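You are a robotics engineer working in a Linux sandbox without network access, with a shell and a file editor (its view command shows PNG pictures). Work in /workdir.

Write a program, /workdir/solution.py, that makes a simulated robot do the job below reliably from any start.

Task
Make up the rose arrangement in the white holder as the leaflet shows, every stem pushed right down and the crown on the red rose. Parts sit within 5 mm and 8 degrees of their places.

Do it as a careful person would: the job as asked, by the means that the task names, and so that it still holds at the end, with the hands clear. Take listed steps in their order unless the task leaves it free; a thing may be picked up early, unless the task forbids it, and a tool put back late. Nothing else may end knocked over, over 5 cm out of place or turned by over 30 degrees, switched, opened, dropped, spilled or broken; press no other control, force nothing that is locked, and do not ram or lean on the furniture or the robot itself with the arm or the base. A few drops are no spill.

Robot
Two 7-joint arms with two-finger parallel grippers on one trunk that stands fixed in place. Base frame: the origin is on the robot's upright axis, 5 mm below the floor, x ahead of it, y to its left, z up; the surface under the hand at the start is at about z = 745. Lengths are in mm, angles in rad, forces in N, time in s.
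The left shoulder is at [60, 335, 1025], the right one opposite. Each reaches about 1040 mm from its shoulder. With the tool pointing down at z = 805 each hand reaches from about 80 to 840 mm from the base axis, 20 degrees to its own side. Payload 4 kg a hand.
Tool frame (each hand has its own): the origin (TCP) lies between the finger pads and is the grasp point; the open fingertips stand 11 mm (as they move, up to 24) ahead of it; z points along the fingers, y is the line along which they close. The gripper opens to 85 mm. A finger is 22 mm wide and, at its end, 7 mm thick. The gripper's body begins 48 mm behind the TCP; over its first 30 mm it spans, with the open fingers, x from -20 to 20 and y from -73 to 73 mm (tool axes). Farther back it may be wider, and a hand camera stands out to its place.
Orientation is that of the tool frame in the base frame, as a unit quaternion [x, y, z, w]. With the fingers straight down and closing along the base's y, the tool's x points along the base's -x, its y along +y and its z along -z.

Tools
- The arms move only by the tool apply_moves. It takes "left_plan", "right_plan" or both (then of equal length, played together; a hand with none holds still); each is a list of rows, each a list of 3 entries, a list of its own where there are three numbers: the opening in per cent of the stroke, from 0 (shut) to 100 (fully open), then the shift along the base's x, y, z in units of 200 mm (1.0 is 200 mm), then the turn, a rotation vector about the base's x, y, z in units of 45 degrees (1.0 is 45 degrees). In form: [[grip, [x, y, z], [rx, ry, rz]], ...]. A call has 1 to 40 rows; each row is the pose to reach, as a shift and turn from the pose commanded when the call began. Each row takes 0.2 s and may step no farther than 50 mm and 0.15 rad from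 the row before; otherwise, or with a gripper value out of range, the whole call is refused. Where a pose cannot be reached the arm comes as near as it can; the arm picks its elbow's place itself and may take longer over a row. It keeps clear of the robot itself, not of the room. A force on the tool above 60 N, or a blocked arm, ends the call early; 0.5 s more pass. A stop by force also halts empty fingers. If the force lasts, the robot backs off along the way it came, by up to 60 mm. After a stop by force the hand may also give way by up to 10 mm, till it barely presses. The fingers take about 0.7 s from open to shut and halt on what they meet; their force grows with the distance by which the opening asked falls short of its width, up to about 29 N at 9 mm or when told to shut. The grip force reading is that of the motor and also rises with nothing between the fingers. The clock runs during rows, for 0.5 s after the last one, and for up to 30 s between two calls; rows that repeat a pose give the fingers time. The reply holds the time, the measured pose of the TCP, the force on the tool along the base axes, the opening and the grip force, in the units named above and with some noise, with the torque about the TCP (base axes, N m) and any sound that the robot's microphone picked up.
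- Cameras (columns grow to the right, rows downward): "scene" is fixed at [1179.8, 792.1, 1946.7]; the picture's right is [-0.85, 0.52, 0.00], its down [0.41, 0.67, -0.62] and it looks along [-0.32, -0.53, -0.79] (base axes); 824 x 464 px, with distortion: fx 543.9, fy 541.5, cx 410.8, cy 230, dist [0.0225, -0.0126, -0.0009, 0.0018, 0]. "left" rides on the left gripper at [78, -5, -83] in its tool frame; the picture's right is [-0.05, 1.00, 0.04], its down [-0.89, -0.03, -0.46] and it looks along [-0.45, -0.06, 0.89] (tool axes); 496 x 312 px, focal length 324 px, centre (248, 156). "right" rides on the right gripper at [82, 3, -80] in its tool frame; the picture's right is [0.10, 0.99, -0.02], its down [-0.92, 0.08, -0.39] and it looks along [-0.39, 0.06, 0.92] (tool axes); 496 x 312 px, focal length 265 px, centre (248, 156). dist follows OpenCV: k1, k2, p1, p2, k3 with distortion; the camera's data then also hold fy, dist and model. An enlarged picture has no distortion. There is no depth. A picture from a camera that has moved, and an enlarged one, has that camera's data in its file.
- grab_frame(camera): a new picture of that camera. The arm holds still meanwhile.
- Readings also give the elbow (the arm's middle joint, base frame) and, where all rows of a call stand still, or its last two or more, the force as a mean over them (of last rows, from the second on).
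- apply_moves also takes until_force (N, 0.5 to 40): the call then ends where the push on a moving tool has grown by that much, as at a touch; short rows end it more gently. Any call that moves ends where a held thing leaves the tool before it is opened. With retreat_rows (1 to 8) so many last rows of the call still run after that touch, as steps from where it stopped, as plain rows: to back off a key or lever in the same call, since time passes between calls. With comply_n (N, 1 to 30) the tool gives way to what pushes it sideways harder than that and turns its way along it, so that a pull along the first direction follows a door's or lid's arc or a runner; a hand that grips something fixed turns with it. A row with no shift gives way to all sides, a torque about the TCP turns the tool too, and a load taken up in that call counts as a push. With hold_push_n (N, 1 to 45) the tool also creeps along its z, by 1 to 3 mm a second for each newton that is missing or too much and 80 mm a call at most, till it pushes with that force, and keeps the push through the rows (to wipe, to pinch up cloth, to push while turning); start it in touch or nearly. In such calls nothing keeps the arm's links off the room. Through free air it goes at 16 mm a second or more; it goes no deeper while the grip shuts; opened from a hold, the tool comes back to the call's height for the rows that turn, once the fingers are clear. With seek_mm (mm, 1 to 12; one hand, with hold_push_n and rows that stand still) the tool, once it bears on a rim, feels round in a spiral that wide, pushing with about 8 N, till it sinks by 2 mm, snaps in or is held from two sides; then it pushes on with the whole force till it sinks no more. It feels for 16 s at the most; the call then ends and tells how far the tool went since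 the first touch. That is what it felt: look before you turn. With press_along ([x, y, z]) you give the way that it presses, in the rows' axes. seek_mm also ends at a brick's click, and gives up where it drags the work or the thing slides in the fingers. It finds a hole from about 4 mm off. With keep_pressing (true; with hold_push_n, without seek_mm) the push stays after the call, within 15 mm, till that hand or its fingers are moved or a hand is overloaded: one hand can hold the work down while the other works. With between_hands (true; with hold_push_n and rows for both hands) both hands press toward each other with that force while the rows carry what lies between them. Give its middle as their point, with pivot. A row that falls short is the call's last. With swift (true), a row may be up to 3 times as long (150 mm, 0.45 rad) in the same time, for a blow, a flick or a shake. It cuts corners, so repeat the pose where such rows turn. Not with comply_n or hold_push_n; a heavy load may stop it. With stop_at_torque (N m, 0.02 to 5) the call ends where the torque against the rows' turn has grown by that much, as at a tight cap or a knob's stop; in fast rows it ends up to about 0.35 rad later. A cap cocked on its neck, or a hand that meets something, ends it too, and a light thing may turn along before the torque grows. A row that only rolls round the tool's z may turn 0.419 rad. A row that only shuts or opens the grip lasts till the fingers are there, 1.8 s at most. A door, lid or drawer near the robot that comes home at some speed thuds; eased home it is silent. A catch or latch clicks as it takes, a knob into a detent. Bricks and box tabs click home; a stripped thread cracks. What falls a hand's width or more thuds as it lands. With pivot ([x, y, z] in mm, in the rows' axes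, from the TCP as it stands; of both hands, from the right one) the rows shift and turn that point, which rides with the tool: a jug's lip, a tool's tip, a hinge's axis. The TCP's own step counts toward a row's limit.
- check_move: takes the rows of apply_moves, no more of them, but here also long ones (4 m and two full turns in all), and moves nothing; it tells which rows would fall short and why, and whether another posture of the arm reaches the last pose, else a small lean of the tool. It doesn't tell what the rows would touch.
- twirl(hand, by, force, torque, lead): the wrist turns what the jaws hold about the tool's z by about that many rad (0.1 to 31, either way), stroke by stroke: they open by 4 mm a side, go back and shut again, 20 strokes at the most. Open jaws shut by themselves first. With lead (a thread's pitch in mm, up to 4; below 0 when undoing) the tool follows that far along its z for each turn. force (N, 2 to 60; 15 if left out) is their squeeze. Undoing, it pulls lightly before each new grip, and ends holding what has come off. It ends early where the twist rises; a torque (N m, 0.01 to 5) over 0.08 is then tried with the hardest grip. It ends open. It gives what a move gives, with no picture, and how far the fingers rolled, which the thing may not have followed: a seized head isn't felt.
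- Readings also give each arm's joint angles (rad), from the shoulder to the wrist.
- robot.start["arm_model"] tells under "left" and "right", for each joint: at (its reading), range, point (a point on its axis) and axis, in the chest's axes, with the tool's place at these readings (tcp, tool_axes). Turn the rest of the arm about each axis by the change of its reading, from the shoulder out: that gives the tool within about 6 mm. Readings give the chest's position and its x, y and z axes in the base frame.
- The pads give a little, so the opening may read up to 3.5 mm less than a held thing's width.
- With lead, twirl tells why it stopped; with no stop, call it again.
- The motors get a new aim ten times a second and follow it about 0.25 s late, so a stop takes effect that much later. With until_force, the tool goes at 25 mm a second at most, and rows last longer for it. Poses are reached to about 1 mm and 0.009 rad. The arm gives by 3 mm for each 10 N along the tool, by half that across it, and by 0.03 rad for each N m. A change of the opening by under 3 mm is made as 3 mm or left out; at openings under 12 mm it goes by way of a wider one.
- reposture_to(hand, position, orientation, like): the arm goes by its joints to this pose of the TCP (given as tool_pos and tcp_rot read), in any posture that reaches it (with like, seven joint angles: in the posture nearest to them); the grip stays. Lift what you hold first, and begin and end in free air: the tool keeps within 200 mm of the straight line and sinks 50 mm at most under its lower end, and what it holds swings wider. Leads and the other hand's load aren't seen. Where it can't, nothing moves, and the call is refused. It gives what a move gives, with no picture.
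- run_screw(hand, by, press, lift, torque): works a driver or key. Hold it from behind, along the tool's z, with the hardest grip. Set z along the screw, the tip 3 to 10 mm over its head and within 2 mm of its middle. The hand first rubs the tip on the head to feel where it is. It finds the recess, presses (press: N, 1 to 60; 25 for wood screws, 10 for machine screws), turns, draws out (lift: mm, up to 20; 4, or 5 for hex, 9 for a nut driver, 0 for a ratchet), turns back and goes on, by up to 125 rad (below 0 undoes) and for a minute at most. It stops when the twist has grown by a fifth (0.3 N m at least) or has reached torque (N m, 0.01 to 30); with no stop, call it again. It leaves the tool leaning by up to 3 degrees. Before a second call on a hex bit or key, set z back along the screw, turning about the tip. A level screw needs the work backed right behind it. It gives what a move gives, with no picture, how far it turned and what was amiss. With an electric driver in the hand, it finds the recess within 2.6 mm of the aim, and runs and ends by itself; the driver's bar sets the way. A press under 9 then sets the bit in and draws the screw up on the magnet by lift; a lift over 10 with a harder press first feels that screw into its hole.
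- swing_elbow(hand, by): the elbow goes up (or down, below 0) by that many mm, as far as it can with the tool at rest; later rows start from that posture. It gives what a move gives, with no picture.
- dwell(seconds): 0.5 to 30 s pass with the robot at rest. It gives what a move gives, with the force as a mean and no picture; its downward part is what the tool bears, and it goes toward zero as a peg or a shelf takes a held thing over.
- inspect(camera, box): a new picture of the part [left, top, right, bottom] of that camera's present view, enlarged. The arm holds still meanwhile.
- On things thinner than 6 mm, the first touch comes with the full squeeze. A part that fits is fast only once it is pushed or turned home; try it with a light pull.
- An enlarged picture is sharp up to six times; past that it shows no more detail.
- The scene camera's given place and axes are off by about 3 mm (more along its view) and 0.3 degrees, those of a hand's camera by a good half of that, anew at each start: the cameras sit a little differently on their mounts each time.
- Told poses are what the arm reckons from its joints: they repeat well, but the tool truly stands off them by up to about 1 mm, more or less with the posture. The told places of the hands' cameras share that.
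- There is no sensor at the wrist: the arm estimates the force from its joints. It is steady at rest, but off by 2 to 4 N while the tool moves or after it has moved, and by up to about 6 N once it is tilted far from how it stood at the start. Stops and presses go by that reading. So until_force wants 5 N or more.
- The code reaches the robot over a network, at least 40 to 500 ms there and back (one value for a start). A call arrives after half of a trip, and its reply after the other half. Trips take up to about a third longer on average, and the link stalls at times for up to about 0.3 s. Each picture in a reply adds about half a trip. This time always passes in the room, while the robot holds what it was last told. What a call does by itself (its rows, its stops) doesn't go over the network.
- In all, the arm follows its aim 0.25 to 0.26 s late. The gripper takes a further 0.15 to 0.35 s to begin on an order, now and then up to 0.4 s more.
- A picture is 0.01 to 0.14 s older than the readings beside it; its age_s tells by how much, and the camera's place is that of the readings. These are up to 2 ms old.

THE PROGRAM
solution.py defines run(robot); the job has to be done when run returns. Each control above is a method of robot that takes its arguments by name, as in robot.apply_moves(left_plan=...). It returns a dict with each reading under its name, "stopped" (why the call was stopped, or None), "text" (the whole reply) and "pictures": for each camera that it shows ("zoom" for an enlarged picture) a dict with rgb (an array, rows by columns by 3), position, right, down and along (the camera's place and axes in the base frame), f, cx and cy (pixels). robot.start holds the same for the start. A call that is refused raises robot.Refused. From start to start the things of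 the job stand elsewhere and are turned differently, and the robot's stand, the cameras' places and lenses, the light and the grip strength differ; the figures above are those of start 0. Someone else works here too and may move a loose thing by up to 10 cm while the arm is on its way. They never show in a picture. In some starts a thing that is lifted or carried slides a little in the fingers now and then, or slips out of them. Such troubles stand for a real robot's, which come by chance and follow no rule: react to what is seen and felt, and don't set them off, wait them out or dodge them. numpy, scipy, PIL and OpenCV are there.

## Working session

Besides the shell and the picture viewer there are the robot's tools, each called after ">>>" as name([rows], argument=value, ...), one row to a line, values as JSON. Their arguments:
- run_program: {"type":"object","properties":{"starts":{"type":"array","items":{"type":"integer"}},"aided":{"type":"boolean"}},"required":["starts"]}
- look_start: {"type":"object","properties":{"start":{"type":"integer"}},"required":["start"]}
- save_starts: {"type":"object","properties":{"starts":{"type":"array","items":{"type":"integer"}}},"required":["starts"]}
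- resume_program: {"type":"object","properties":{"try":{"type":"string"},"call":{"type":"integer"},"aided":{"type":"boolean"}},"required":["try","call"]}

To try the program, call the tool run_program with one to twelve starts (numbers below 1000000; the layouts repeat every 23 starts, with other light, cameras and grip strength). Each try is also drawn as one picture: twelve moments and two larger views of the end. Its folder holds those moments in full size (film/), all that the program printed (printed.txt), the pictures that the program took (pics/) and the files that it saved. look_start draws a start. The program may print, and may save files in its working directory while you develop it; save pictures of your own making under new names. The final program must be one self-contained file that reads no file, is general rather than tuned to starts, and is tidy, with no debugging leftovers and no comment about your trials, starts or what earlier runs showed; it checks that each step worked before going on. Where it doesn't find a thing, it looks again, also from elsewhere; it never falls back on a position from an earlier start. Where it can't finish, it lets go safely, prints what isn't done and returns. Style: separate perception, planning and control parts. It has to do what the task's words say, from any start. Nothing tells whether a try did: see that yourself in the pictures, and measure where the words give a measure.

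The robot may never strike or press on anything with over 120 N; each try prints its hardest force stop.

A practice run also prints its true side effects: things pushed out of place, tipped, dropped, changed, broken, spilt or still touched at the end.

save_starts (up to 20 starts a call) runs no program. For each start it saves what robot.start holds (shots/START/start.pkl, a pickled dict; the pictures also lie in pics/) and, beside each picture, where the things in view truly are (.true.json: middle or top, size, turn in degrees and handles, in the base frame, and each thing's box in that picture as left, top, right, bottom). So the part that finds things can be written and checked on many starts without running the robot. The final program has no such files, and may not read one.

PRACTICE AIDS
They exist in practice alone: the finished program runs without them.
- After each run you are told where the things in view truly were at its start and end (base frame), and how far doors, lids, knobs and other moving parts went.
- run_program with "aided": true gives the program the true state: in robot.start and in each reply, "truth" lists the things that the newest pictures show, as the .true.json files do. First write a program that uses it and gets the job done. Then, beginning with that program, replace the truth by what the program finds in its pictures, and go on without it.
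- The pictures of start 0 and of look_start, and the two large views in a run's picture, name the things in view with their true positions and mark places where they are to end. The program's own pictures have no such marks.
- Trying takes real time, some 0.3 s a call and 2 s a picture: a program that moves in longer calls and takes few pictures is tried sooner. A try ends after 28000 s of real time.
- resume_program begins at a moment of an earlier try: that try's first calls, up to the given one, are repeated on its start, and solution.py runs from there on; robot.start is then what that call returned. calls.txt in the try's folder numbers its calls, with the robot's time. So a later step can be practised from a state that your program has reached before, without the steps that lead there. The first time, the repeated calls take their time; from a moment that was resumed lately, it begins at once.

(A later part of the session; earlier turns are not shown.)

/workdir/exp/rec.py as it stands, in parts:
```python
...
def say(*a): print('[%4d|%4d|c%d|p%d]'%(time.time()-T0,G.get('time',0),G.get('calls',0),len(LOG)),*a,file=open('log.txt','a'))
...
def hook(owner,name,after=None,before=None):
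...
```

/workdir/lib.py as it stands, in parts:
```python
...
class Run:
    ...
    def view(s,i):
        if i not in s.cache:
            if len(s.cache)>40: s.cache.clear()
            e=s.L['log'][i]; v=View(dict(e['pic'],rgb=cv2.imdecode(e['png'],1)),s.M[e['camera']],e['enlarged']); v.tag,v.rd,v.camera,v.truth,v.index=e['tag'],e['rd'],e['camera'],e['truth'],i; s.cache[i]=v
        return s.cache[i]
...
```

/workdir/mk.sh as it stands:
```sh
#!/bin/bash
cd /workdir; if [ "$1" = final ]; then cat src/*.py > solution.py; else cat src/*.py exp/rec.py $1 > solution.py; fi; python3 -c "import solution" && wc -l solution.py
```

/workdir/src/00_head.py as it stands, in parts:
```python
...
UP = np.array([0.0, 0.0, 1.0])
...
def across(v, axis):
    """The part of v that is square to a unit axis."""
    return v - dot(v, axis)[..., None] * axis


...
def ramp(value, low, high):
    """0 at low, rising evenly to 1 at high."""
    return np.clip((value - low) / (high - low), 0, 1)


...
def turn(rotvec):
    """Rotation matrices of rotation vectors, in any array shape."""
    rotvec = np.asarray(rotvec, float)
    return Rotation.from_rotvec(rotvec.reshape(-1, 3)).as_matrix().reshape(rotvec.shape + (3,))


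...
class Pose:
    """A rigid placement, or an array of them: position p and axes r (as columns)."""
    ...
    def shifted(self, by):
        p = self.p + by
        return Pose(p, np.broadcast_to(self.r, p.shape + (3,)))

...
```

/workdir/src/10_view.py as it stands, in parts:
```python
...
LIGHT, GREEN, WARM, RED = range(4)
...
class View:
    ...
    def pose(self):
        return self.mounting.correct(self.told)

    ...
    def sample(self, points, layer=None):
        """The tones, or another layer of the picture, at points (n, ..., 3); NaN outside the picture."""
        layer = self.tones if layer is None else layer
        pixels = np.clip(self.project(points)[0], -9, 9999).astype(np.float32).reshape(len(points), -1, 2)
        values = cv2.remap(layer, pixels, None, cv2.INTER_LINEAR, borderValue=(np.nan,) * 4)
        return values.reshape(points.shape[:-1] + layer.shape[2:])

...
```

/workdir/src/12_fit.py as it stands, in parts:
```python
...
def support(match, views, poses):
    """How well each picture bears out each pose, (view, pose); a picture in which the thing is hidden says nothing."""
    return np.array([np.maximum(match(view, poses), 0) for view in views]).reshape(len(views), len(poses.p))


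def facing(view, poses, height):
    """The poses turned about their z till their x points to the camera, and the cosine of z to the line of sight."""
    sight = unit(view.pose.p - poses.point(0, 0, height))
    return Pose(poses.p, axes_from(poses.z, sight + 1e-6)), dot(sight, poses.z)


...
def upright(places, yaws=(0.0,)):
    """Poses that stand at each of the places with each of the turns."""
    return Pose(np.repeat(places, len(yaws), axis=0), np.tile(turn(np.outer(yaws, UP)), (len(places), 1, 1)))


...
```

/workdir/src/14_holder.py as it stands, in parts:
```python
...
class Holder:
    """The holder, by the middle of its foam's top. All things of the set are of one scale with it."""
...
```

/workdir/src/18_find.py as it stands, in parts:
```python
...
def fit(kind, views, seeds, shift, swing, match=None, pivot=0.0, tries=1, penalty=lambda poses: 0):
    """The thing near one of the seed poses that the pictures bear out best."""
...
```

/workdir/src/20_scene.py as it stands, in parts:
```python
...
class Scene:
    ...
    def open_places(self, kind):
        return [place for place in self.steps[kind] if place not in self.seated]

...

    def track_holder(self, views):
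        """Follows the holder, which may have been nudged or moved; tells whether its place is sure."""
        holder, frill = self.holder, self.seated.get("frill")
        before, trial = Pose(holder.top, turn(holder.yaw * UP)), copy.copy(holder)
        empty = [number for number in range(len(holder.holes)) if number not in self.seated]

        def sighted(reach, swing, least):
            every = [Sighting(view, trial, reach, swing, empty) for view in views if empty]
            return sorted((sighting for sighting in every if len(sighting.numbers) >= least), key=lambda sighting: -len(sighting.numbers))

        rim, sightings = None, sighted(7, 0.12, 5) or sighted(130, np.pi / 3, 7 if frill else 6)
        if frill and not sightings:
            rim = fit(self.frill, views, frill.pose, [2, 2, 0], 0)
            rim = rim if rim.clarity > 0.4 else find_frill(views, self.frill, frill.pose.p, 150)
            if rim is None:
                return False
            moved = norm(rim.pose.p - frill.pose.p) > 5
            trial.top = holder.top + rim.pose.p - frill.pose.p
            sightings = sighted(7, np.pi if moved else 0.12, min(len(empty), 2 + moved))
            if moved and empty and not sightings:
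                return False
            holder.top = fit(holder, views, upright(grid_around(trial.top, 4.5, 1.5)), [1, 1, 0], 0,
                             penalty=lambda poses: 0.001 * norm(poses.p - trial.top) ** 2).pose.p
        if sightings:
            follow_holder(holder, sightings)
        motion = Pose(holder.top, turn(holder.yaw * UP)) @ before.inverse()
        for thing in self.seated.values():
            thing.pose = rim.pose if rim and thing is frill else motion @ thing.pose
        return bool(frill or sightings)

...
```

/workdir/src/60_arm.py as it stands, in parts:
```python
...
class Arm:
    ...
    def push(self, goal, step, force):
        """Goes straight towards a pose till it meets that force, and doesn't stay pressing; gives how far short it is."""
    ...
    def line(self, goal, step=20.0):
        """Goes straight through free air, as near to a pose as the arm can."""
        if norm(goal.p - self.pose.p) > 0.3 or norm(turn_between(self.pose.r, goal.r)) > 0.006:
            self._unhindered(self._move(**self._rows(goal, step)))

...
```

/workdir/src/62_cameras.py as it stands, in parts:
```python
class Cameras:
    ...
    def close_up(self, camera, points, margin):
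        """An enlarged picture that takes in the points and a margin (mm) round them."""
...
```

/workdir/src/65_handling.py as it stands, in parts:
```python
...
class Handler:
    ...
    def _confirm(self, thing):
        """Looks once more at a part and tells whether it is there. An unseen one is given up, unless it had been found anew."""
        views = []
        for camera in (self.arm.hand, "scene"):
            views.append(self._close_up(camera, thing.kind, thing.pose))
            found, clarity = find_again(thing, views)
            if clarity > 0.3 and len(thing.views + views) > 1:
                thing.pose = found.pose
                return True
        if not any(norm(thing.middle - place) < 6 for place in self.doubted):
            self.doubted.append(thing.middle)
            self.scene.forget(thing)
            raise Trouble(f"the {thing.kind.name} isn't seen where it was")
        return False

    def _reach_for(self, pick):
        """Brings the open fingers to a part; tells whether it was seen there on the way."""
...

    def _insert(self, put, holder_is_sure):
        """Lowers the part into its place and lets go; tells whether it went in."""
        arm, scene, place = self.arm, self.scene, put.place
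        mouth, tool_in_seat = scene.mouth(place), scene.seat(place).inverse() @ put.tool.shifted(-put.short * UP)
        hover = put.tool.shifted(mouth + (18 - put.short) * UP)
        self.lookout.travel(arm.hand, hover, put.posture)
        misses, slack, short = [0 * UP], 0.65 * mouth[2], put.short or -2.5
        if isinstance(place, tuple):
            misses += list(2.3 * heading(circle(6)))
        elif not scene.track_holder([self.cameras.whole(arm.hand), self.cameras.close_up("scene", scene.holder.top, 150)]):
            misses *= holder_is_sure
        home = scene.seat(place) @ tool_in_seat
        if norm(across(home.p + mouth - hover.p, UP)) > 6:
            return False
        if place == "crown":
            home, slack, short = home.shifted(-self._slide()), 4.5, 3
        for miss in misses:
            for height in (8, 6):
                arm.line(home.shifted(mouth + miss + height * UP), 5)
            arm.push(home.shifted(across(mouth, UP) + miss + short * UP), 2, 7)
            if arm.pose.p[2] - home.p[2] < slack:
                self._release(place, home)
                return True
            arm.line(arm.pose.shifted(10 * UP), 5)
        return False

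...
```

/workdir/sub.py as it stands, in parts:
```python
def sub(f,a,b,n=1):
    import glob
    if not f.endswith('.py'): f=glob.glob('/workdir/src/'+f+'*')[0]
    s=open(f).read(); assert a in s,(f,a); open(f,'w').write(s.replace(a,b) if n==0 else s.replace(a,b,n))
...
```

```bash
cd /workdir && cat src/18_find.py; cat exp/rec.py; cat t_spin.py; cat t_gold.py
```

```text
# ---------------------------------------------------------------- Perception: finding things

def fit(kind, views, seeds, shift, swing, match=None, pivot=0.0, tries=1, penalty=lambda poses: 0):
    """The thing near one of the seed poses that the pictures bear out best."""
    match = match or kind.match

    def score(poses):
        return support(match, views, poses).sum(axis=0) - penalty(poses)

    seeds = joined([seeds])
    found = joined([climb(score, seeds[k], shift, swing, pivot) for k in np.argsort(-score(seeds))[:tries]])
    best = found[np.argmax(score(found))]
    return Thing(kind, best, views, support(match, views, best[None])[:, 0])


def fit_pearls(views, kind, rough):
    """The crown near a rough pose, measured by its eight pearls."""
    layers = {view: kind.pearliness(view, rough.p) for view in views}

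    def match(view, poses):
        return np.nan_to_num(view.sample(poses.place(kind.pearl_ring[::6]), layers[view])).mean(axis=1)

    tilts = turn(grid_around(np.zeros(3), 14, 7) / 100)
    shifts = upright(np.vstack([grid_around(height * UP, 5, 1.25) for height in range(-4, 5, 2)]), circle(80)[:10])
    seeds = (rough @ Pose(kind.length * (UP - tilt[:, 2]), tilt) @ shifts for tilt in tilts)
    seeds = joined([some[cheapest(-support(match, views, some).sum(axis=0), 1)] for some in seeds])
    return fit(kind, views, seeds, 0.7, 0.04, match, kind.length, 4, lambda poses: 0.003 * norm(poses.p - rough.p))


def patches(views, tone, level, height, smallest, largest):
    """Middles of the patches of a tone that have a fitting area (mm2), taken to be at a height."""
    places = []
    for view in views:
        for pixels in blobs(view.tones[..., tone] > level):
            if len(pixels) > 8:
                place = view.at_height(pixels.mean(axis=0), height)
                if smallest < len(pixels) / view.project(place)[1] ** 2 < largest:
                    places.append(place)
    return np.reshape(places, (-1, 3))


def find_leaflet(views, kind, near):
    seeds = []
    right, up = kind.PRINTS[0][:2]
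    for height in range(225, 320, 15):
        places = patches(views, GREEN, 0.15, kind.table + up * height, 900, 9000)
        prints = upright(thinned(places[norm(places - near) < 650], 8), circle(48))
        seeds.append(prints @ Pose(-height * kind.on_face(right, up), np.eye(3)))
    if len(joined(seeds).p):
        leaflet = fit(kind, views, joined(seeds), 10, [0, 0, 0.06], tries=3)
        return leaflet if leaflet.best > 0.4 else None


def find_block(views, kind, near, radius):
    def wooden(view, spots):
        return soft(view.sample(places[:, None] + spots + 2 * kind.half[2] * UP)[..., WARM], 0.2).mean(axis=1)

    places, inside, outside = grid_around(near, radius, 12), grid_around(0 * UP, 90, 30), 165 * heading(circle(12))
    merit = np.max([wooden(view, inside) - 0.7 * wooden(view, outside) for view in views], axis=0)
    seeds = upright(places[cheapest(-merit, 1200)], circle(36)[:18])
    rough = fit(kind, views, seeds, [8, 8, 0], [0, 0, 0.08], partial(kind.match, width=12)).pose
    block = fit(kind, views, upright(rough.p[None], bearing(rough.x) + circle(2)), [3, 3, 0], [0, 0, 0.03], tries=2)
    return block if block.best > 0.45 else None


def find_frill(views, kind, near, radius):
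    """The frill standing level, with its foot at the height of near."""
    rough = fit(kind, views, upright(grid_around(near, radius, 8)), [4, 4, 0], 0, partial(kind.match, width=14))
    frill = fit(kind, views, rough.pose, [2, 2, 0], 0)
    return frill if frill.best > 0.3 else None


def find_crown(views, kind, near, radius, solids):
    """The crown standing on the table. Two clear pictures of it count for more than many vague likenesses."""
    places = patches(views, WARM, 0.3, near[2] + kind.middle, 80, 1500)
    places = places[(norm(places - near) < radius) & (distance_to(solids, places) > 10)]
    if len(places):
        seeds = upright((thinned(places, 6)[:, None] + grid_around(-kind.middle * UP, 12, 3)).reshape(-1, 3))
        rough = fit(kind, views, seeds, [2, 2, 0], 0, lambda view, poses: np.maximum(kind.match(view, poses), 0) ** 4, tries=2)
        crown = fit(kind, views, rough.pose, [1, 1, 0], 0)
        return crown if crown.best > 0.5 and crown.second > 0.3 else None


def stem_points(views, tone, near, radius, height, solids):
    """Points in the room that two or more pictures show on something thin of that tone."""
    scales = [view.f / norm(view.pose.p - near) for view in views]
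    layers = [cv2.morphologyEx(view.tones[..., tone], cv2.MORPH_TOPHAT, disc(14 * scale)) for view, scale in zip(views, scales)]
    found = [np.zeros((0, 3))]
    for view, layer, scale in zip(views, layers, scales):
        crest = (layer > 0.09) & (layer > 0.85 * cv2.dilate(layer, disc(5)))
        pixels = thinned(np.argwhere(crest)[:, ::-1], 5 * scale)
        pixels = pixels[norm(view.at_height(pixels, near[2]) - near) < radius]
        if len(pixels):
            points = np.stack([view.at_height(pixels, near[2] + z) for z in np.arange(1, height, 2.0)], axis=1)
            votes = sum(soft(second.sample(points, thin), 0.1) * (angle_between(second.pose.p - points, view.pose.p - points) > 0.2)
                        for second, thin in zip(views, layers))
            enough = np.maximum(0.45, 0.7 * votes.max(axis=1, keepdims=True))
            found.append(points[(votes > enough) & (votes >= ndimage.maximum_filter1d(votes, 11))])
    points = thinned(np.vstack(found), 3)
    return points[distance_to(solids, points) > 0]


def stem_seeds(views, tone, points):
    """Poses of stems that begin at one of the points and run through another; the best of those that are alike."""
    points = points[::len(points) // 1500 + 1]
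    spans = norm(points[:, None] - points)
    first, second = np.nonzero((spans > 9) & (spans < 50))
    lines = thinned(np.hstack([points[first], 20 * unit(points[second] - points[first])]), 3)
    lines = lines[::len(lines) // 12000 + 1]
    seeds = Pose(lines[:, :3] - lines[:, 3:] / 8, axes_from(lines[:, 3:], np.cross(UP, lines[:, 3:]) + 1e-6))
    if not len(lines):
        return seeds
    order = np.argsort(-support(lambda view, poses: sum(stem_match(view, poses, tone, 30)), views, seeds).sum(axis=0))
    return seeds[order[np.sort(np.unique(np.floor(lines[order] / 6), axis=0, return_index=True)[1])[:2500]]]


def find_loose(views, kinds, count, near, radius, solids):
    """Up to count stemmed parts of the kinds that lie about in any attitude; near is on the table."""
    def unsteady(kind, poses):
        ends = poses.place([(0, 0, 3), (0, 0, kind.middle)])
        room = np.minimum(distance_to(solids + solids_of(found), ends), ends[..., 2] - near[2])
        sunk = np.maximum(0, [0, kind.thickness / 3] - room).sum(axis=1)
        return 0.1 * (sunk + np.maximum(0, room[:, 1] - kind.radius - 6))

    tone, found = kinds[0].tone, []
    views = [view.copy() for view in views]
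    seeds = stem_seeds(views, tone, stem_points(views, tone, near, radius, 150, solids))
    for _ in range(count + 12):
        if len(found) == count or not len(seeds.p):
            break
        thing = max((fit(kind, views, seeds, 2.5, 0.1, pivot=kind.stem / 2, tries=2, penalty=partial(unsteady, kind)) for kind in kinds),
                    key=lambda thing: thing.clarity - unsteady(thing.kind, thing.pose[None])[0])
        if thing.best < 0.4:
            break
        if thing.best > 0.5 and thing.second > 0.3 and thing.pose.z[2] < thing.kind.steepest:
            found.append(thing)
            thing.views = [view.copy() for view in thing.views]
        for view in views:
            view.erase(tone, np.linspace(thing.pose.p, thing.middle, 30), 4.5)
            view.erase(tone, thing.pose.point(0, 0, thing.kind.stem + 15)[None], thing.kind.radius)
        seeds = seeds[distance_to(thing.solids(), seeds.p) > 4]
    return found


def righted(pose):
    """A stem that leans from wall to wall of its hole, stood upright in the middle."""
    return Pose(pose.point(0, 0, HALF_HOLE) - HALF_HOLE * UP, axes_from(UP, pose.x))


def fit_standing(views, kind, pose, loosely=False):
    """A part whose tip is at the bottom of a hole, and how it leans and is turned there. Loosely, it may be stuck higher up."""
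    def strain(poses):
        height = np.maximum(0, poses.p[:, 2] - pose.p[2]) * loosely
        aside = righted(poses).p - pose.p - np.outer(height, UP)
        lean = np.maximum(0, angle_between(poses.z, UP) - 0.085 - 0.004 * height)
        return 10 * lean + 0.05 * norm(aside) ** 2 + 0.008 * height + 0.3 * np.minimum(angle_between(poses.x, pose.x), 0.7)

    leans = turn(grid_around(np.zeros(3), 80, 20) / 1000)
    ways = upright(np.outer(range(0, 1 + 30 * loosely, 6), UP), np.radians(range(-90, 90, 10) if isinstance(kind, Butterfly) else [0]))
    seeds = pose @ ways[:, None] @ Pose(HALF_HOLE * (UP - leans[..., 2]), leans)
    thing = fit(kind, views, seeds, 0.5 + loosely * UP, [0.015, 0.015, 0.08], kind.standing_match, HALF_HOLE, 2, strain)
    thing.stands = True
    return thing


def find_standing(views, block, roses, butterfly):
    """The roses and butterflies that stand in the block's holes. A butterfly may have been stood in a rose's hole."""
    found = []
    for number, tip in enumerate(block.pose.place(block.kind.bottoms)):
        for kinds, enough in [(roses, 1.15), ([butterfly], 0.8)] if number < len(Block.ROSE_HOLES) else [([butterfly], 0.4)]:
            thing = max((fit_standing(views, kind, Pose(tip, block.pose.r)) for kind in kinds), key=lambda thing: thing.clarity)
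            if thing.clarity > enough:
                found.append(thing)
                break
    return found


def find_again(thing, views):
    """A part as new pictures show it together with the earlier ones, and how clearly the new ones do."""
    kind, every = thing.kind, thing.views[-4:] + 2 * views
    match = kind.standing_match if thing.stands and kind.stem else kind.match
    if thing.stands and kind.stem:
        found = fit_standing(every, kind, righted(thing.pose))
    elif kind.stem or thing.pose.z[2] < 0.999:
        found = fit(kind, every, thing.pose, 1.5, 0.04, pivot=kind.middle)
    else:
        found = fit(kind, every, thing.pose, [2, 2, 0], 0)
    if isinstance(kind, Crown):
        return found, fit_pearls(views, kind, found.pose).best
    return found, support(match, views, found.pose[None]).max()


# ---------------------------------------------------------------- Perception: measuring a part in the hand

def covered(profiles, step):
    """How far each profile keeps its first value before it falls to its last, and by how much it falls."""
    high, low = profiles[..., :4].mean(axis=-1, keepdims=True), profiles[..., -5:].mean(axis=-1, keepdims=True)
    shares = np.clip((profiles - low) / np.maximum(high - low, 1e-3), 0, 1)
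    return step * shares.sum(axis=-1), np.nan_to_num(high - low)[..., 0]


def trace_stem(view, kind, pose):
    """Points that a picture shows on the middle line of a stem, past its head, and in the middle of its round end if that is clear."""
    turned = facing(view, pose, 0)[0]
    line = pose.place(np.outer(np.arange(5, kind.stem - 2, 2.0), UP))
    offsets = np.arange(0.125, 6.5, 0.25)[:, None] * np.array([1, -1])[:, None, None] * turned.y
    sides, contrast = covered(view.sample(line[:, None, None] + offsets)[..., kind.tone], 0.25)
    clear = (contrast.min(axis=1) > 0.08) & (np.abs(sides.sum(axis=1) - 2 * STEM_RADIUS) < 1.6)
    clear &= sight_is_free(view.pose.p, line, kind.solids(pose)[:1], 3)
    line = (line + (sides[:, :1] - sides[:, 1:]) / 2 * turned.y)[clear]
    if clear.sum() < 4:
        return line[:0], line[:0]
    outward = -unit(across(pose.z, unit(view.pose.p - pose.p)))
    start = pose.point(0, 0, STEM_RADIUS) - 1.5 * outward
    run, contrast = covered(view.sample(start + np.arange(0.125, 8.5, 0.25)[None, :, None] * outward)[..., kind.tone], 0.25)
    end = start + (run[:, None] - sides[clear].mean()) * outward
    return line, end[(contrast > 0.08) & clear[:4].any()]


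def measure_stem(views, kind, rough, slid):
    """The pose of a held stem from pictures by its own hand, the scene camera and the other hand, with the doubt of tip and lean."""
    traces = [trace_stem(view, kind, rough) for view in views]
    camera_errors = np.c_[[0.35, 0.9] + [0.5] * (len(views) - 2)]

    def posed(values):
        return rough @ Pose(values[:3], turn(np.r_[values[3:5], 0]))

    def misfit(values):
        pose = posed(values)
        parts = [values[:5] / [8, 8, 8, 0.2, 0.2], values[5:], slid(pose) / [4, 0.9, 4]]
        for view, (line, end), offset in zip(views, traces, values[5:].reshape(-1, 3) * camera_errors):
            eye = view.pose.p
            parts.append(dot(line + offset - pose.p, unit(np.cross(pose.z, line - eye))) / 0.3)
            parts.append(dot(end + offset - pose.point(0, 0, STEM_RADIUS), unit(across(pose.z, unit(end - eye)))) / 0.4)
        return np.concatenate(parts)

    result = least_squares(misfit, np.zeros(5 + 3 * len(views)), loss="soft_l1", f_scale=2)
    doubt = np.sqrt(np.diag(np.linalg.pinv(result.jac.T @ result.jac))) * max(1, np.abs(result.x[5:]).max() / 2)
    return posed(result.x), norm(doubt[:3] * [1, 1, 0.4]), doubt[3:5].max()


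def find_held(views, kind, pads, expected):
    """The pose of a part that may have swung and slid between the pads, and whether the pictures make it sure."""
    swings = turn(np.radians([(x, y, 0) for x in (-6, 0, 6) for y in range(-60, 61, 4)]))
    slides = np.array([(x, 0, z) for x in range(-8, 9, 4) for z in range(-4, 9, 4)] + [-drop * pads.r[2] for drop in range(12, 29, 4)])
    motions = Pose(np.repeat(slides, len(swings), axis=0), np.tile(swings, (len(slides), 1, 1)))

    def slid(poses):
        return pads.local(poses.point(*expected.local(pads.p)))

    def strayed(poses):
        slide = slid(poses)
        return 0.2 * soft(dot(slide, slide), 150) + 0.01 * slide[:, 1] ** 2 + 0.3 * norm(turn_between(expected.r, poses.r))

    rough = fit(kind, views, pads @ motions @ pads.inverse() @ expected, 1.5, 0.04, pivot=kind.middle, tries=2, penalty=strayed)
    if isinstance(kind, Crown):
        crown = max((fit_pearls(views, kind, pose) for pose in (expected, rough.pose)), key=lambda crown: crown.clarity)
        return crown.pose, crown.best > 0.4
    if not kind.stem:
        return rough.pose, rough.second > 0.3
    pose = measure_stem(views, kind, rough.pose, slid)[0]
    pose, tip_doubt, lean_doubt = measure_stem(views, kind, pose, slid)
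    return pose, tip_doubt < 1.8 and lean_doubt < 0.02

# ======== development logging only
import pickle, time, sys, traceback
np.set_printoptions(precision=1,suppress=True,linewidth=200)
LOG=[]; CALLS=[]; EV=[]; T0=time.time(); G={}
def say(*a): print('[%4d|%4d|c%d|p%d]'%(time.time()-T0,G.get('time',0),G.get('calls',0),len(LOG)),*a,file=open('log.txt','a'))
def _record(self,picture,camera,enlarged=False,_old=Cameras._view):
    rd=self.arms['left'].readings; f=sys._getframe(); names=[]
    while f: names.append(f.f_code.co_name); f=f.f_back
    names=[n for n in names if n not in ('_record','whole','close_up','_close_up','<listcomp>','<dictcomp>','w')]
    LOG.append(dict(pic={k:v for k,v in picture.items() if k!='rgb'},png=cv2.imencode('.jpg',np.ascontiguousarray(picture['rgb']),[cv2.IMWRITE_JPEG_QUALITY,100,cv2.IMWRITE_JPEG_SAMPLING_FACTOR,cv2.IMWRITE_JPEG_SAMPLING_FACTOR_444])[1],camera=camera,enlarged=enlarged,tag=names[0],
       truth=G.get('truth'),rd={k:v for k,v in rd.items() if k.startswith(('left_','right_','time'))}))
    v=_old(self,picture,camera,enlarged); v.index=len(LOG)-1; G['mountings']=self.mountings; return v
Cameras._view=_record
class _P(pickle.Pickler):
    def persistent_id(self,o):
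        if isinstance(o,View): return ('view',o.index)
        if isinstance(o,type) and o.__name__ in globals() and globals()[o.__name__] is o and o.__module__==Pose.__module__: return ('class',o.__name__)
def snap(o):
    import io; b=io.BytesIO(); _P(b).dump(o); return b.getvalue()
def event(name,*a): EV.append((name,len(LOG),G.get('calls',0),snap(a)))
def vs_truth(kind,pose):
    c=pose.point(0,0,kind.length/2); C=[t for t in G.get('truth') or [] if kind.name.split()[0] in t['name']]
    if not C: return ''
    t=min(C,key=lambda t:norm(t['centre']-c))
    return 'ERR %s tilt %.1f/%d'%(c-t['centre'],np.degrees(angle_between(pose.z,UP)),t['tilt'])+(' yaw %.0f'%np.degrees(wrap(bearing(pose.x)-np.radians(t['yaw']),np.pi)) if kind.name=='butterfly' else '')
def hook(owner,name,after=None,before=None):
    old=owner[name] if isinstance(owner,dict) else getattr(owner,name)
    def w(*a,**k):
        if before: before(*a,**k)
        r=old(*a,**k)
        if after: after(r,*a,**k)
        return r
    if isinstance(owner,dict): owner[name]=w
    else: setattr(owner,name,w)
def lean(h): return np.degrees(np.arctan2(-h.r[2,0],-h.r[2,2]))
def tdesc(t): return '%s%s(%d,%d,%d t%d|%d/%d)'%(t.kind.name[:3],'^' if t.stands else '',*t.middle,np.degrees(angle_between(t.pose.z,UP)),t.best*100,t.second*100)
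for _n in ('take_stock','track_holder','check_place','review'):
    if hasattr(Scene,_n): hook(Scene,_n,before=lambda *a,_n=_n,**k:event(_n,*a))
for _n in ('find_held','find_again'): hook(globals(),_n,before=lambda *a,_n=_n:event(_n,*a))
for _n in ('pick','seat','lay_down','poke','shove'): hook(Planner,_n,before=lambda *a,_n=_n,**k:event(_n,*a))
hook(Scene,'take_stock',lambda r,s,v:say('stock',bool(r),len(v),' '.join(tdesc(t) for t in s.fixtures[:2]+s.loose)))
hook(Scene,'track_holder',lambda r,s,v:say('  holder',r,s.holder.top,'%.1f'%np.degrees(s.holder.yaw),*[(t['centre'][:2],t['yaw']) for t in G.get('truth') or [] if 'holder' in t['name']]))
if hasattr(Scene,'check_place'): hook(Scene,'check_place',lambda r,s,v,k,p:say('CHECK',k.name,p,r,*((tdesc(s.seated[p]),str(s.flaw(p))+' flaws %.1f %.1f %.1f'%(s.offset(p,k.middle)[2],norm(s.offset(p,k.middle)[:2]),s.turned(p)),vs_truth(k,s.seated[p].pose),'| seat',vs_truth(k,s.seat(p))) if r else (vs_truth(k,s.seat(p)),))))
hook(globals(),'find_again',lambda r,t,v:say('  again',tdesc(r[0]),'%.2f'%r[1],'moved',r[0].middle-t.middle,vs_truth(t.kind,r[0].pose)))
hook(globals(),'measure_stem',lambda r,*a:G.update(doubt='%.1f/%.1f'%(r[1],np.degrees(r[2]))))
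hook(globals(),'find_held',lambda r,v,k,p,e:say('  held',len(v),r[1],G.pop('doubt',''),'tip moved',p.local(r[0].p)-p.local(e.p),'swung %.1f'%np.degrees(angle_between(r[0].z,e.z)),vs_truth(k,r[0])))
hook(globals(),'calibrate',lambda r,h,s,m:say('calib',len(s),h.top,'%.1f %.3f'%(np.degrees(h.yaw),h.scale),'max %.2f'%max(norm(x.errors(h).mean(axis=0)) for x in s)))
hook(Planner,'pick',lambda r,*a,**k:say('PICK',r and '%s %s cost %.1f lean %d w%d direct %s'%(r.hand,tdesc(r.thing),r.cost,lean(r.thing.pose.inverse()@r.tool),r.grip.opening,r.direct)))
hook(Planner,'shove',lambda r,*a,**k:say('SHOVE',r and '%s %s cost %.1f %s'%(r.hand,tdesc(r.thing),r.cost,r.rise)))
hook(Planner,'poke',lambda r,*a,**k:say('PRESS',r and r.tool.p))
hook(Planner,'seat',lambda r,*a:say('  seat',r and (r.place,r.short)))
hook(Planner,'lay_down',lambda r,*a:say('  LAY',r and r.tool.p))
hook(Arm,'push',lambda r,a,g,s,f:(r>1.5 or s<4) and say('  push left %.1f'%r,'F',a._read('ft_force'),'w',a.width))
hook(Arm,'grip',lambda r,a,o:o==0 and say('  shut',a.width))
hook(Trouble,'__init__',lambda r,t,*a:say('  !',type(t).__name__,*a))
def _travel(s,goal,posture,solids,floor,_old=Arm.travel):
    try: _old(s,goal,posture,solids,floor)
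    except Trouble: event('travel',Router(s.kinematics,s.balls,solids,floor),s.pose,s.joints,goal,posture); raise
Arm.travel=_travel
class _Robot:
    def __init__(s,r): s.r=r; s.start=r.start; s.Refused=r.Refused; G['truth']=r.start.get('truth')
    def __getattr__(s,n):
        def call(**k):
            G['calls']=G.get('calls',0)+1
            try: r=getattr(s.r,n)(**k)
            except s.Refused as e: say('  REFUSED',n,str(e)[:200]); raise
            G.update({x:r[x] for x in ('time','truth') if x in r}); f=sys._getframe(); names=[]
            while f: names.append(f.f_code.co_name); f=f.f_back
            CALLS.append(dict(c=G['calls'],n=n,by=[x for x in names[1:9] if x not in('w','_move')],truth=r.get('truth'),pics=list(r.get('pictures') or []),rd={k:v for k,v in r.items() if k.startswith(('left_','right_','time'))}))
            snd=[(x,r[x]) for x in r if 'sound' in x or 'heard' in x]
            if n=='check_move' and 'fall short' in r['text']: say('  cm',' '.join(r['text'].split())[:330])
            if snd or r['stopped'] and 'until_force' not in k: say('  STOP',r['stopped'],snd)
            elif r['stopped'] and r['stopped'][:25] not in G.setdefault('seen',set()): G['seen'].add(r['stopped'][:25]); say('  stop',r['stopped'])
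            return r
        return call
def run(robot,_run=run):
    import builtins; globals()['print']=lambda *a,**k:builtins.print(*a,**k) if k or not a[0].startswith('Setback') else say(*a)
    try: _run(_Robot(robot))
    except Exception: say(traceback.format_exc()); print('CRASH')
    finally:
        try:
            if G.get('truth'): G['truth']=robot.grab_frame(camera='scene')['truth']
        except Exception: pass
        say('END'); pickle.dump(dict(start={k:v for k,v in robot.start.items() if k!='pictures'},end=G.get('truth'),log=LOG,calls=CALLS,events=EV,mountings=snap(G.get('mountings'))),open('log.pkl','wb'))
Florist.PATIENCE=10
hook(Handler,'straighten',before=lambda h,p:say('STRAIGHTEN',p))
from lib import *
import glob
O=[]
for d in sorted(sum((glob.glob('runs/%s_*'%a) for a in sys.argv[2:]),[])):
    try: R=Run(d)
    except Exception: continue
    for p,(s,V) in R.events('track_holder'):
        stems=[t for pl,t in s.seated.items() if t.kind.stem and pl!=0]
        if not stems or len(stems)<5 and p%3: continue
        T=[t for v in V for t in v.truth or [] if 'holder' in t['name']]
        if not T or norm(s.holder.top[:2]-T[0]['centre'][:2])>4: continue
        top=s.holder.top+np.r_[np.random.normal(size=2),0]
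        spins=np.radians(np.arange(-56,57,2)); motions=upright(top[None],spins)@Pose(-s.holder.top,np.eye(3))
        merit=sum(support(t.kind.standing_match,V,motions@t.pose).sum(axis=0) for t in stems)
        O.append((d[5:8]+d[13:],p,V[0].tag,len(V),len(stems),np.degrees(wrap(np.radians(T[0]['yaw'])-s.holder.yaw,2*np.pi/3)),merit))
pickle.dump(O,open(sys.argv[1],'wb'))
from lib import *
import glob
np.set_printoptions(precision=2,suppress=True,linewidth=200)
def warm(view,spot,heights):
    probes=facing(view,upright(spot[None]),0)[0].place([(0,y,h) for h in heights for y in range(-9,10)])
    return np.nan_to_num(view.sample(probes)[...,WARM]).reshape(len(heights),-1).max(axis=1)
A={0:[],1:[]};B={0:[],1:[]}
for d in sorted(sum((glob.glob('runs/%s_*'%a) for a in sys.argv[1:]),[])):
    try: R=Run(d)
    except Exception: continue
    for p,(s,V) in R.events('track_holder'):
        if V[0].tag!='_insert' or s.next_kind() is not s.butterfly: continue
        tcp=np.array(V[0].rd[V[0].camera+'_tool_pos']); pl=min(s.open_places(s.butterfly),key=lambda k:norm(s.holder.holes[k,:2]-tcp[:2])); h=s.holder.holes[pl]
        for k,v in enumerate(V):
            A[k].append(np.median(warm(v,h,range(22,34,3)))); B[k].append(np.median(warm(v,h,range(0,12,3))))
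for k in(0,1): print(len(A[k]),'stem',np.percentile(A[k],[0,5,10,25,50,75,100]),'\n  below',np.percentile(B[k],[0,25,50,75,90,95,100]))
```

```bash
cd /workdir && cat sub.py && cat > e1.py <<'EOF'
from sub import sub
sub('20','''            trial.top = holder.top + rim.pose.p - frill.pose.p
''','''            trial.top = holder.top + rim.pose.p - frill.pose.p
            trial.yaw = holder.yaw + self._spin(views, trial.top)
''')
sub('20','''                return False
            holder.top = fit(''','''                return False
            holder.yaw = trial.yaw
            holder.top = fit(''')
sub('20','''    def track_holder(self, views):''','''    def _spin(self, views, top):
        """By how much the holder, now at that top, has been turned, if the heads that stand round in it tell so clearly."""
        spins = np.radians(range(-28, 29, 2))
        motions = upright(top[None], spins) @ Pose(-self.holder.top, np.eye(3))
        merit = sum(support(thing.kind.standing_match, views, motions @ thing.pose).sum(axis=0)
                    for place, thing in self.seated.items() if place in Holder.RING + Holder.OUTER)
        return spins[np.argmax(merit + 1.0 * (spins == 0))]

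    def track_holder(self, views):''')
sub('18','''def find_held(views, kind, pads, expected):''','''def gold_over(view, hole):
    """How clearly a picture shows a golden stem just over a hole."""
    probes = facing(view, upright(hole + np.outer(range(10, 29, 3), UP)), 0)[0].place([(0, y, 0) for y in range(-9, 10)])
    return ramp(np.nan_to_num(view.sample(probes)[..., WARM]).max(axis=1), 0.25, 0.42).mean()


def find_held(views, kind, pads, expected):''')
sub('65','''    def _insert(self, put, holder_is_sure):''','''    def _dips_in(self, hole):
        """Dips a butterfly into its hole and tells whether it went in. Its limp stem can't be felt to miss, but it bends away."""
        def gold():
            return np.array([gold_over(self.cameras.close_up(camera, hole + 20 * UP, 50), hole) for camera in (self.arm.hand, "scene")])

        before = gold()
        self.arm.push(self.arm.pose.shifted(-16 * UP), 2, 7)
        return all(before - gold() < 0.4)

    def _insert(self, put, again):''')
sub('65','misses *= holder_is_sure','misses *= again')
sub('65','''            arm.push(home.shifted(across(mouth, UP) + miss + short * UP), 2, 7)
''','''            if again or place not in Holder.OUTER or self._dips_in(scene.holder.holes[place]):
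                arm.push(home.shifted(across(mouth, UP) + miss + short * UP), 2, 7)
''')
sub('65','''            arm.line(arm.pose.shifted(10 * UP), 5)
        return False''','''            arm.line(home.shifted(mouth + miss + 10 * UP), 5)
        return False''')
EOF
python3 e1.py && grep -n "def _insert" -A 30 src/65_handling.py && ls exp && ls runs | tail -30 && cat k.sh l.sh v.py pv.py
```

```text
def sub(f,a,b,n=1):
    import glob
    if not f.endswith('.py'): f=glob.glob('/workdir/src/'+f+'*')[0]
    s=open(f).read(); assert a in s,(f,a); open(f,'w').write(s.replace(a,b) if n==0 else s.replace(a,b,n))
def cut(f,a,b,new):
    import glob
    f=glob.glob('/workdir/src/'+f+'*')[0]; s=open(f).read(); i=s.index(a); j=s.index(b,i) if b else len(s); open(f,'w').write(s[:i]+new+s[j:])
167:    def _insert(self, put, again):
168-        """Lowers the part into its place and lets go; tells whether it went in."""
169-        arm, scene, place = self.arm, self.scene, put.place
170-        mouth, tool_in_seat = scene.mouth(place), scene.seat(place).inverse() @ put.tool.shifted(-put.short * UP)
171-        hover = put.tool.shifted(mouth + (18 - put.short) * UP)
172-        self.lookout.travel(arm.hand, hover, put.posture)
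173-        misses, slack, short = [0 * UP], 0.65 * mouth[2], put.short or -2.5
174-        if isinstance(place, tuple):
175-            misses += list(2.3 * heading(circle(6)))
176-        elif not scene.track_holder([self.cameras.whole(arm.hand), self.cameras.close_up("scene", scene.holder.top, 150)]):
177-            misses *= again
178-        home = scene.seat(place) @ tool_in_seat
179-        if norm(across(home.p + mouth - hover.p, UP)) > 6:
180-            return False
181-        if place == "crown":
182-            home, slack, short = home.shifted(-self._slide()), 4.5, 3
183-        for miss in misses:
184-            for height in (8, 6):
185-                arm.line(home.shifted(mouth + miss + height * UP), 5)
186-            if again or place not in Holder.OUTER or self._dips_in(scene.holder.holes[place]):
187-                arm.push(home.shifted(across(mouth, UP) + miss + short * UP), 2, 7)
188-            if arm.pose.p[2] - home.p[2] < slack:
189-                self._release(place, home)
190-                return True
191-            arm.line(home.shifted(mouth + miss + 10 * UP), 5)
192-        return False
193-
194-    def _release(self, place, home):
195-        """Lets go of a part that is in its place. A butterfly settles between barely open fingers, so that it doesn't tip."""
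196-        arm, load = self.arm, self.arm.load
197-        if place == "crown":
base.py
base2.py
crown_cycle.py
cx.py
drops.py
e1.py
e2.py
e3.py
e4.py
e5.py
rec.py
rp.py
tip_cycle.py
035_start149
035_start150
035_start151
035_start152
036_start153
036_start154
036_start155
036_start156
036_start157
036_start158
036_start159
036_start160
036_start161
036_start162
036_start163
037_start164
037_start165
037_start166
037_start167
037_start168
037_start169
037_start170
037_start171
037_start172
037_start173
037_start174
037_start175
038_start171
039_start171
040_start171
#!/bin/bash
# k.sh RUN: compact troubles per start
for d in runs/$1_start*; do echo "== ${d##*start}: picks $(grep -c PICK $d/log.txt) lay $(grep -c LAY $d/log.txt) held $(grep -c ' held ' $d/log.txt) unsure $(grep -c ' held . False' $d/log.txt) $(tail -1 $d/printed.txt | cut -c1-60)"
grep "!\|STOP\|REFUSED\|SHOVE\|PRESS\|Traceback\|CHECK.*False\|holder False\| cm \| high \| turned " $d/log.txt | sed -E 's/^\[ *[0-9]+\| *[0-9]+\|c([0-9]+)\|(p[0-9]+)\] +/\1 \2 /' | tr -s ' ' | uniq -f2 | cut -c1-${2:-130} | head -${3:-8}; done
#!/bin/bash
# l.sh RUN_START c0 c1 : log lines between calls
f=runs/${1/_/_start}/log.txt
sed -E 's/^\[ *[0-9]+\| *[0-9]+\|c([0-9]+)\|(p[0-9]+)\] +/\1 \2 /' $f | awk -v a=$2 -v b=$3 '$1>=a && $1<=b' | uniq | tr -s ' ' | cut -c1-${4:-210}
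from lib import *
R=Run(sys.argv[1]); I=[j for a in sys.argv[2:] for j in (range(int(a.split('-')[0]),int(a.split('-')[1])+1) if '-' in a else [int(a)])]
show([label(fitw(bgr(R.view(i)),*((496,330) if len(I)<10 else (400,260))),'%d %s %s'%(i,R.view(i).camera,R.view(i).tag)) for i in I],3 if len(I)<10 else 4)
"""pv.py RUN_START call.. : saved pictures of a run by call number"""
import sys,glob,cv2
from mont import mont
d='runs/'+sys.argv[1].replace('_','_start'); ims=[]
C=[int(l.split()[0]) for l in open(d+'/calls.txt') if 'inspect' in l or 'grab_frame' in l]
F=sorted((f for f in glob.glob(d+'/pics/*.png') if '/000_' not in f),key=lambda f:int(f.split('/')[-1].split('_')[0])); print(len(C),len(F))
for c in sys.argv[2:]:
    f=F[C.index(int(c))]; im=cv2.imread(f); k=min(480/im.shape[1],340/im.shape[0]); im=cv2.resize(im,None,fx=k,fy=k,interpolation=cv2.INTER_AREA)
    cv2.putText(im,c+' '+f.split('/')[-1][:-4],(4,16),0,0.55,(0,0,255),1,cv2.LINE_AA); ims.append(im)
mont(ims,'viz/a.png',3,1)
```

```bash
cd /workdir && cat > exp/inj.py <<'EOF'

# ======== fault injection: a butterfly swings at the last moment; the holder's turn is believed wrong
_rng=np.random.default_rng(int(time.time()))
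def _swing_it(h,hole):
    G['dips']=G.get('dips',0)+1
    if G['dips'] in (1,3):
        a=h.arm; s=_rng.choice([-1,1])*_rng.uniform(0.045,0.09); say('INJECT swing %.1f'%np.degrees(s))
        a.line(Pose(a.pose.p,turn(s*a.pose.y)@a.pose.r))
    else: say('INJECT none')
hook(Handler,'_dips_in',lambda r,*a:say('DIP',r),_swing_it)
hook(globals(),'gold_over',lambda r,v,h:say('  gold %.2f'%r))
def _turn_it(f,kind):
    s=f.scene; key=(kind.name,len(s.open_places(kind)))
    if key in (('cream rose',2),('red rose',1),('butterfly',1),('crown',1)) and key not in G:
        G[key]=1; spin=_rng.choice([-1,1])*_rng.uniform(0.14,0.4); say('INJECT spin %.1f'%np.degrees(spin))
        m=Pose(s.holder.top,turn(spin*UP))@Pose(-s.holder.top,np.eye(3)); s.holder.yaw+=spin
        for t in s.seated.values(): t.pose=m@t.pose
hook(Florist,'_transfer',before=_turn_it)
hook(Scene,'_spin',lambda r,*a:r and say('  SPIN %.0f'%np.degrees(r)))
EOF
./mk.sh exp/inj.py
```

```text
2609 solution.py
```

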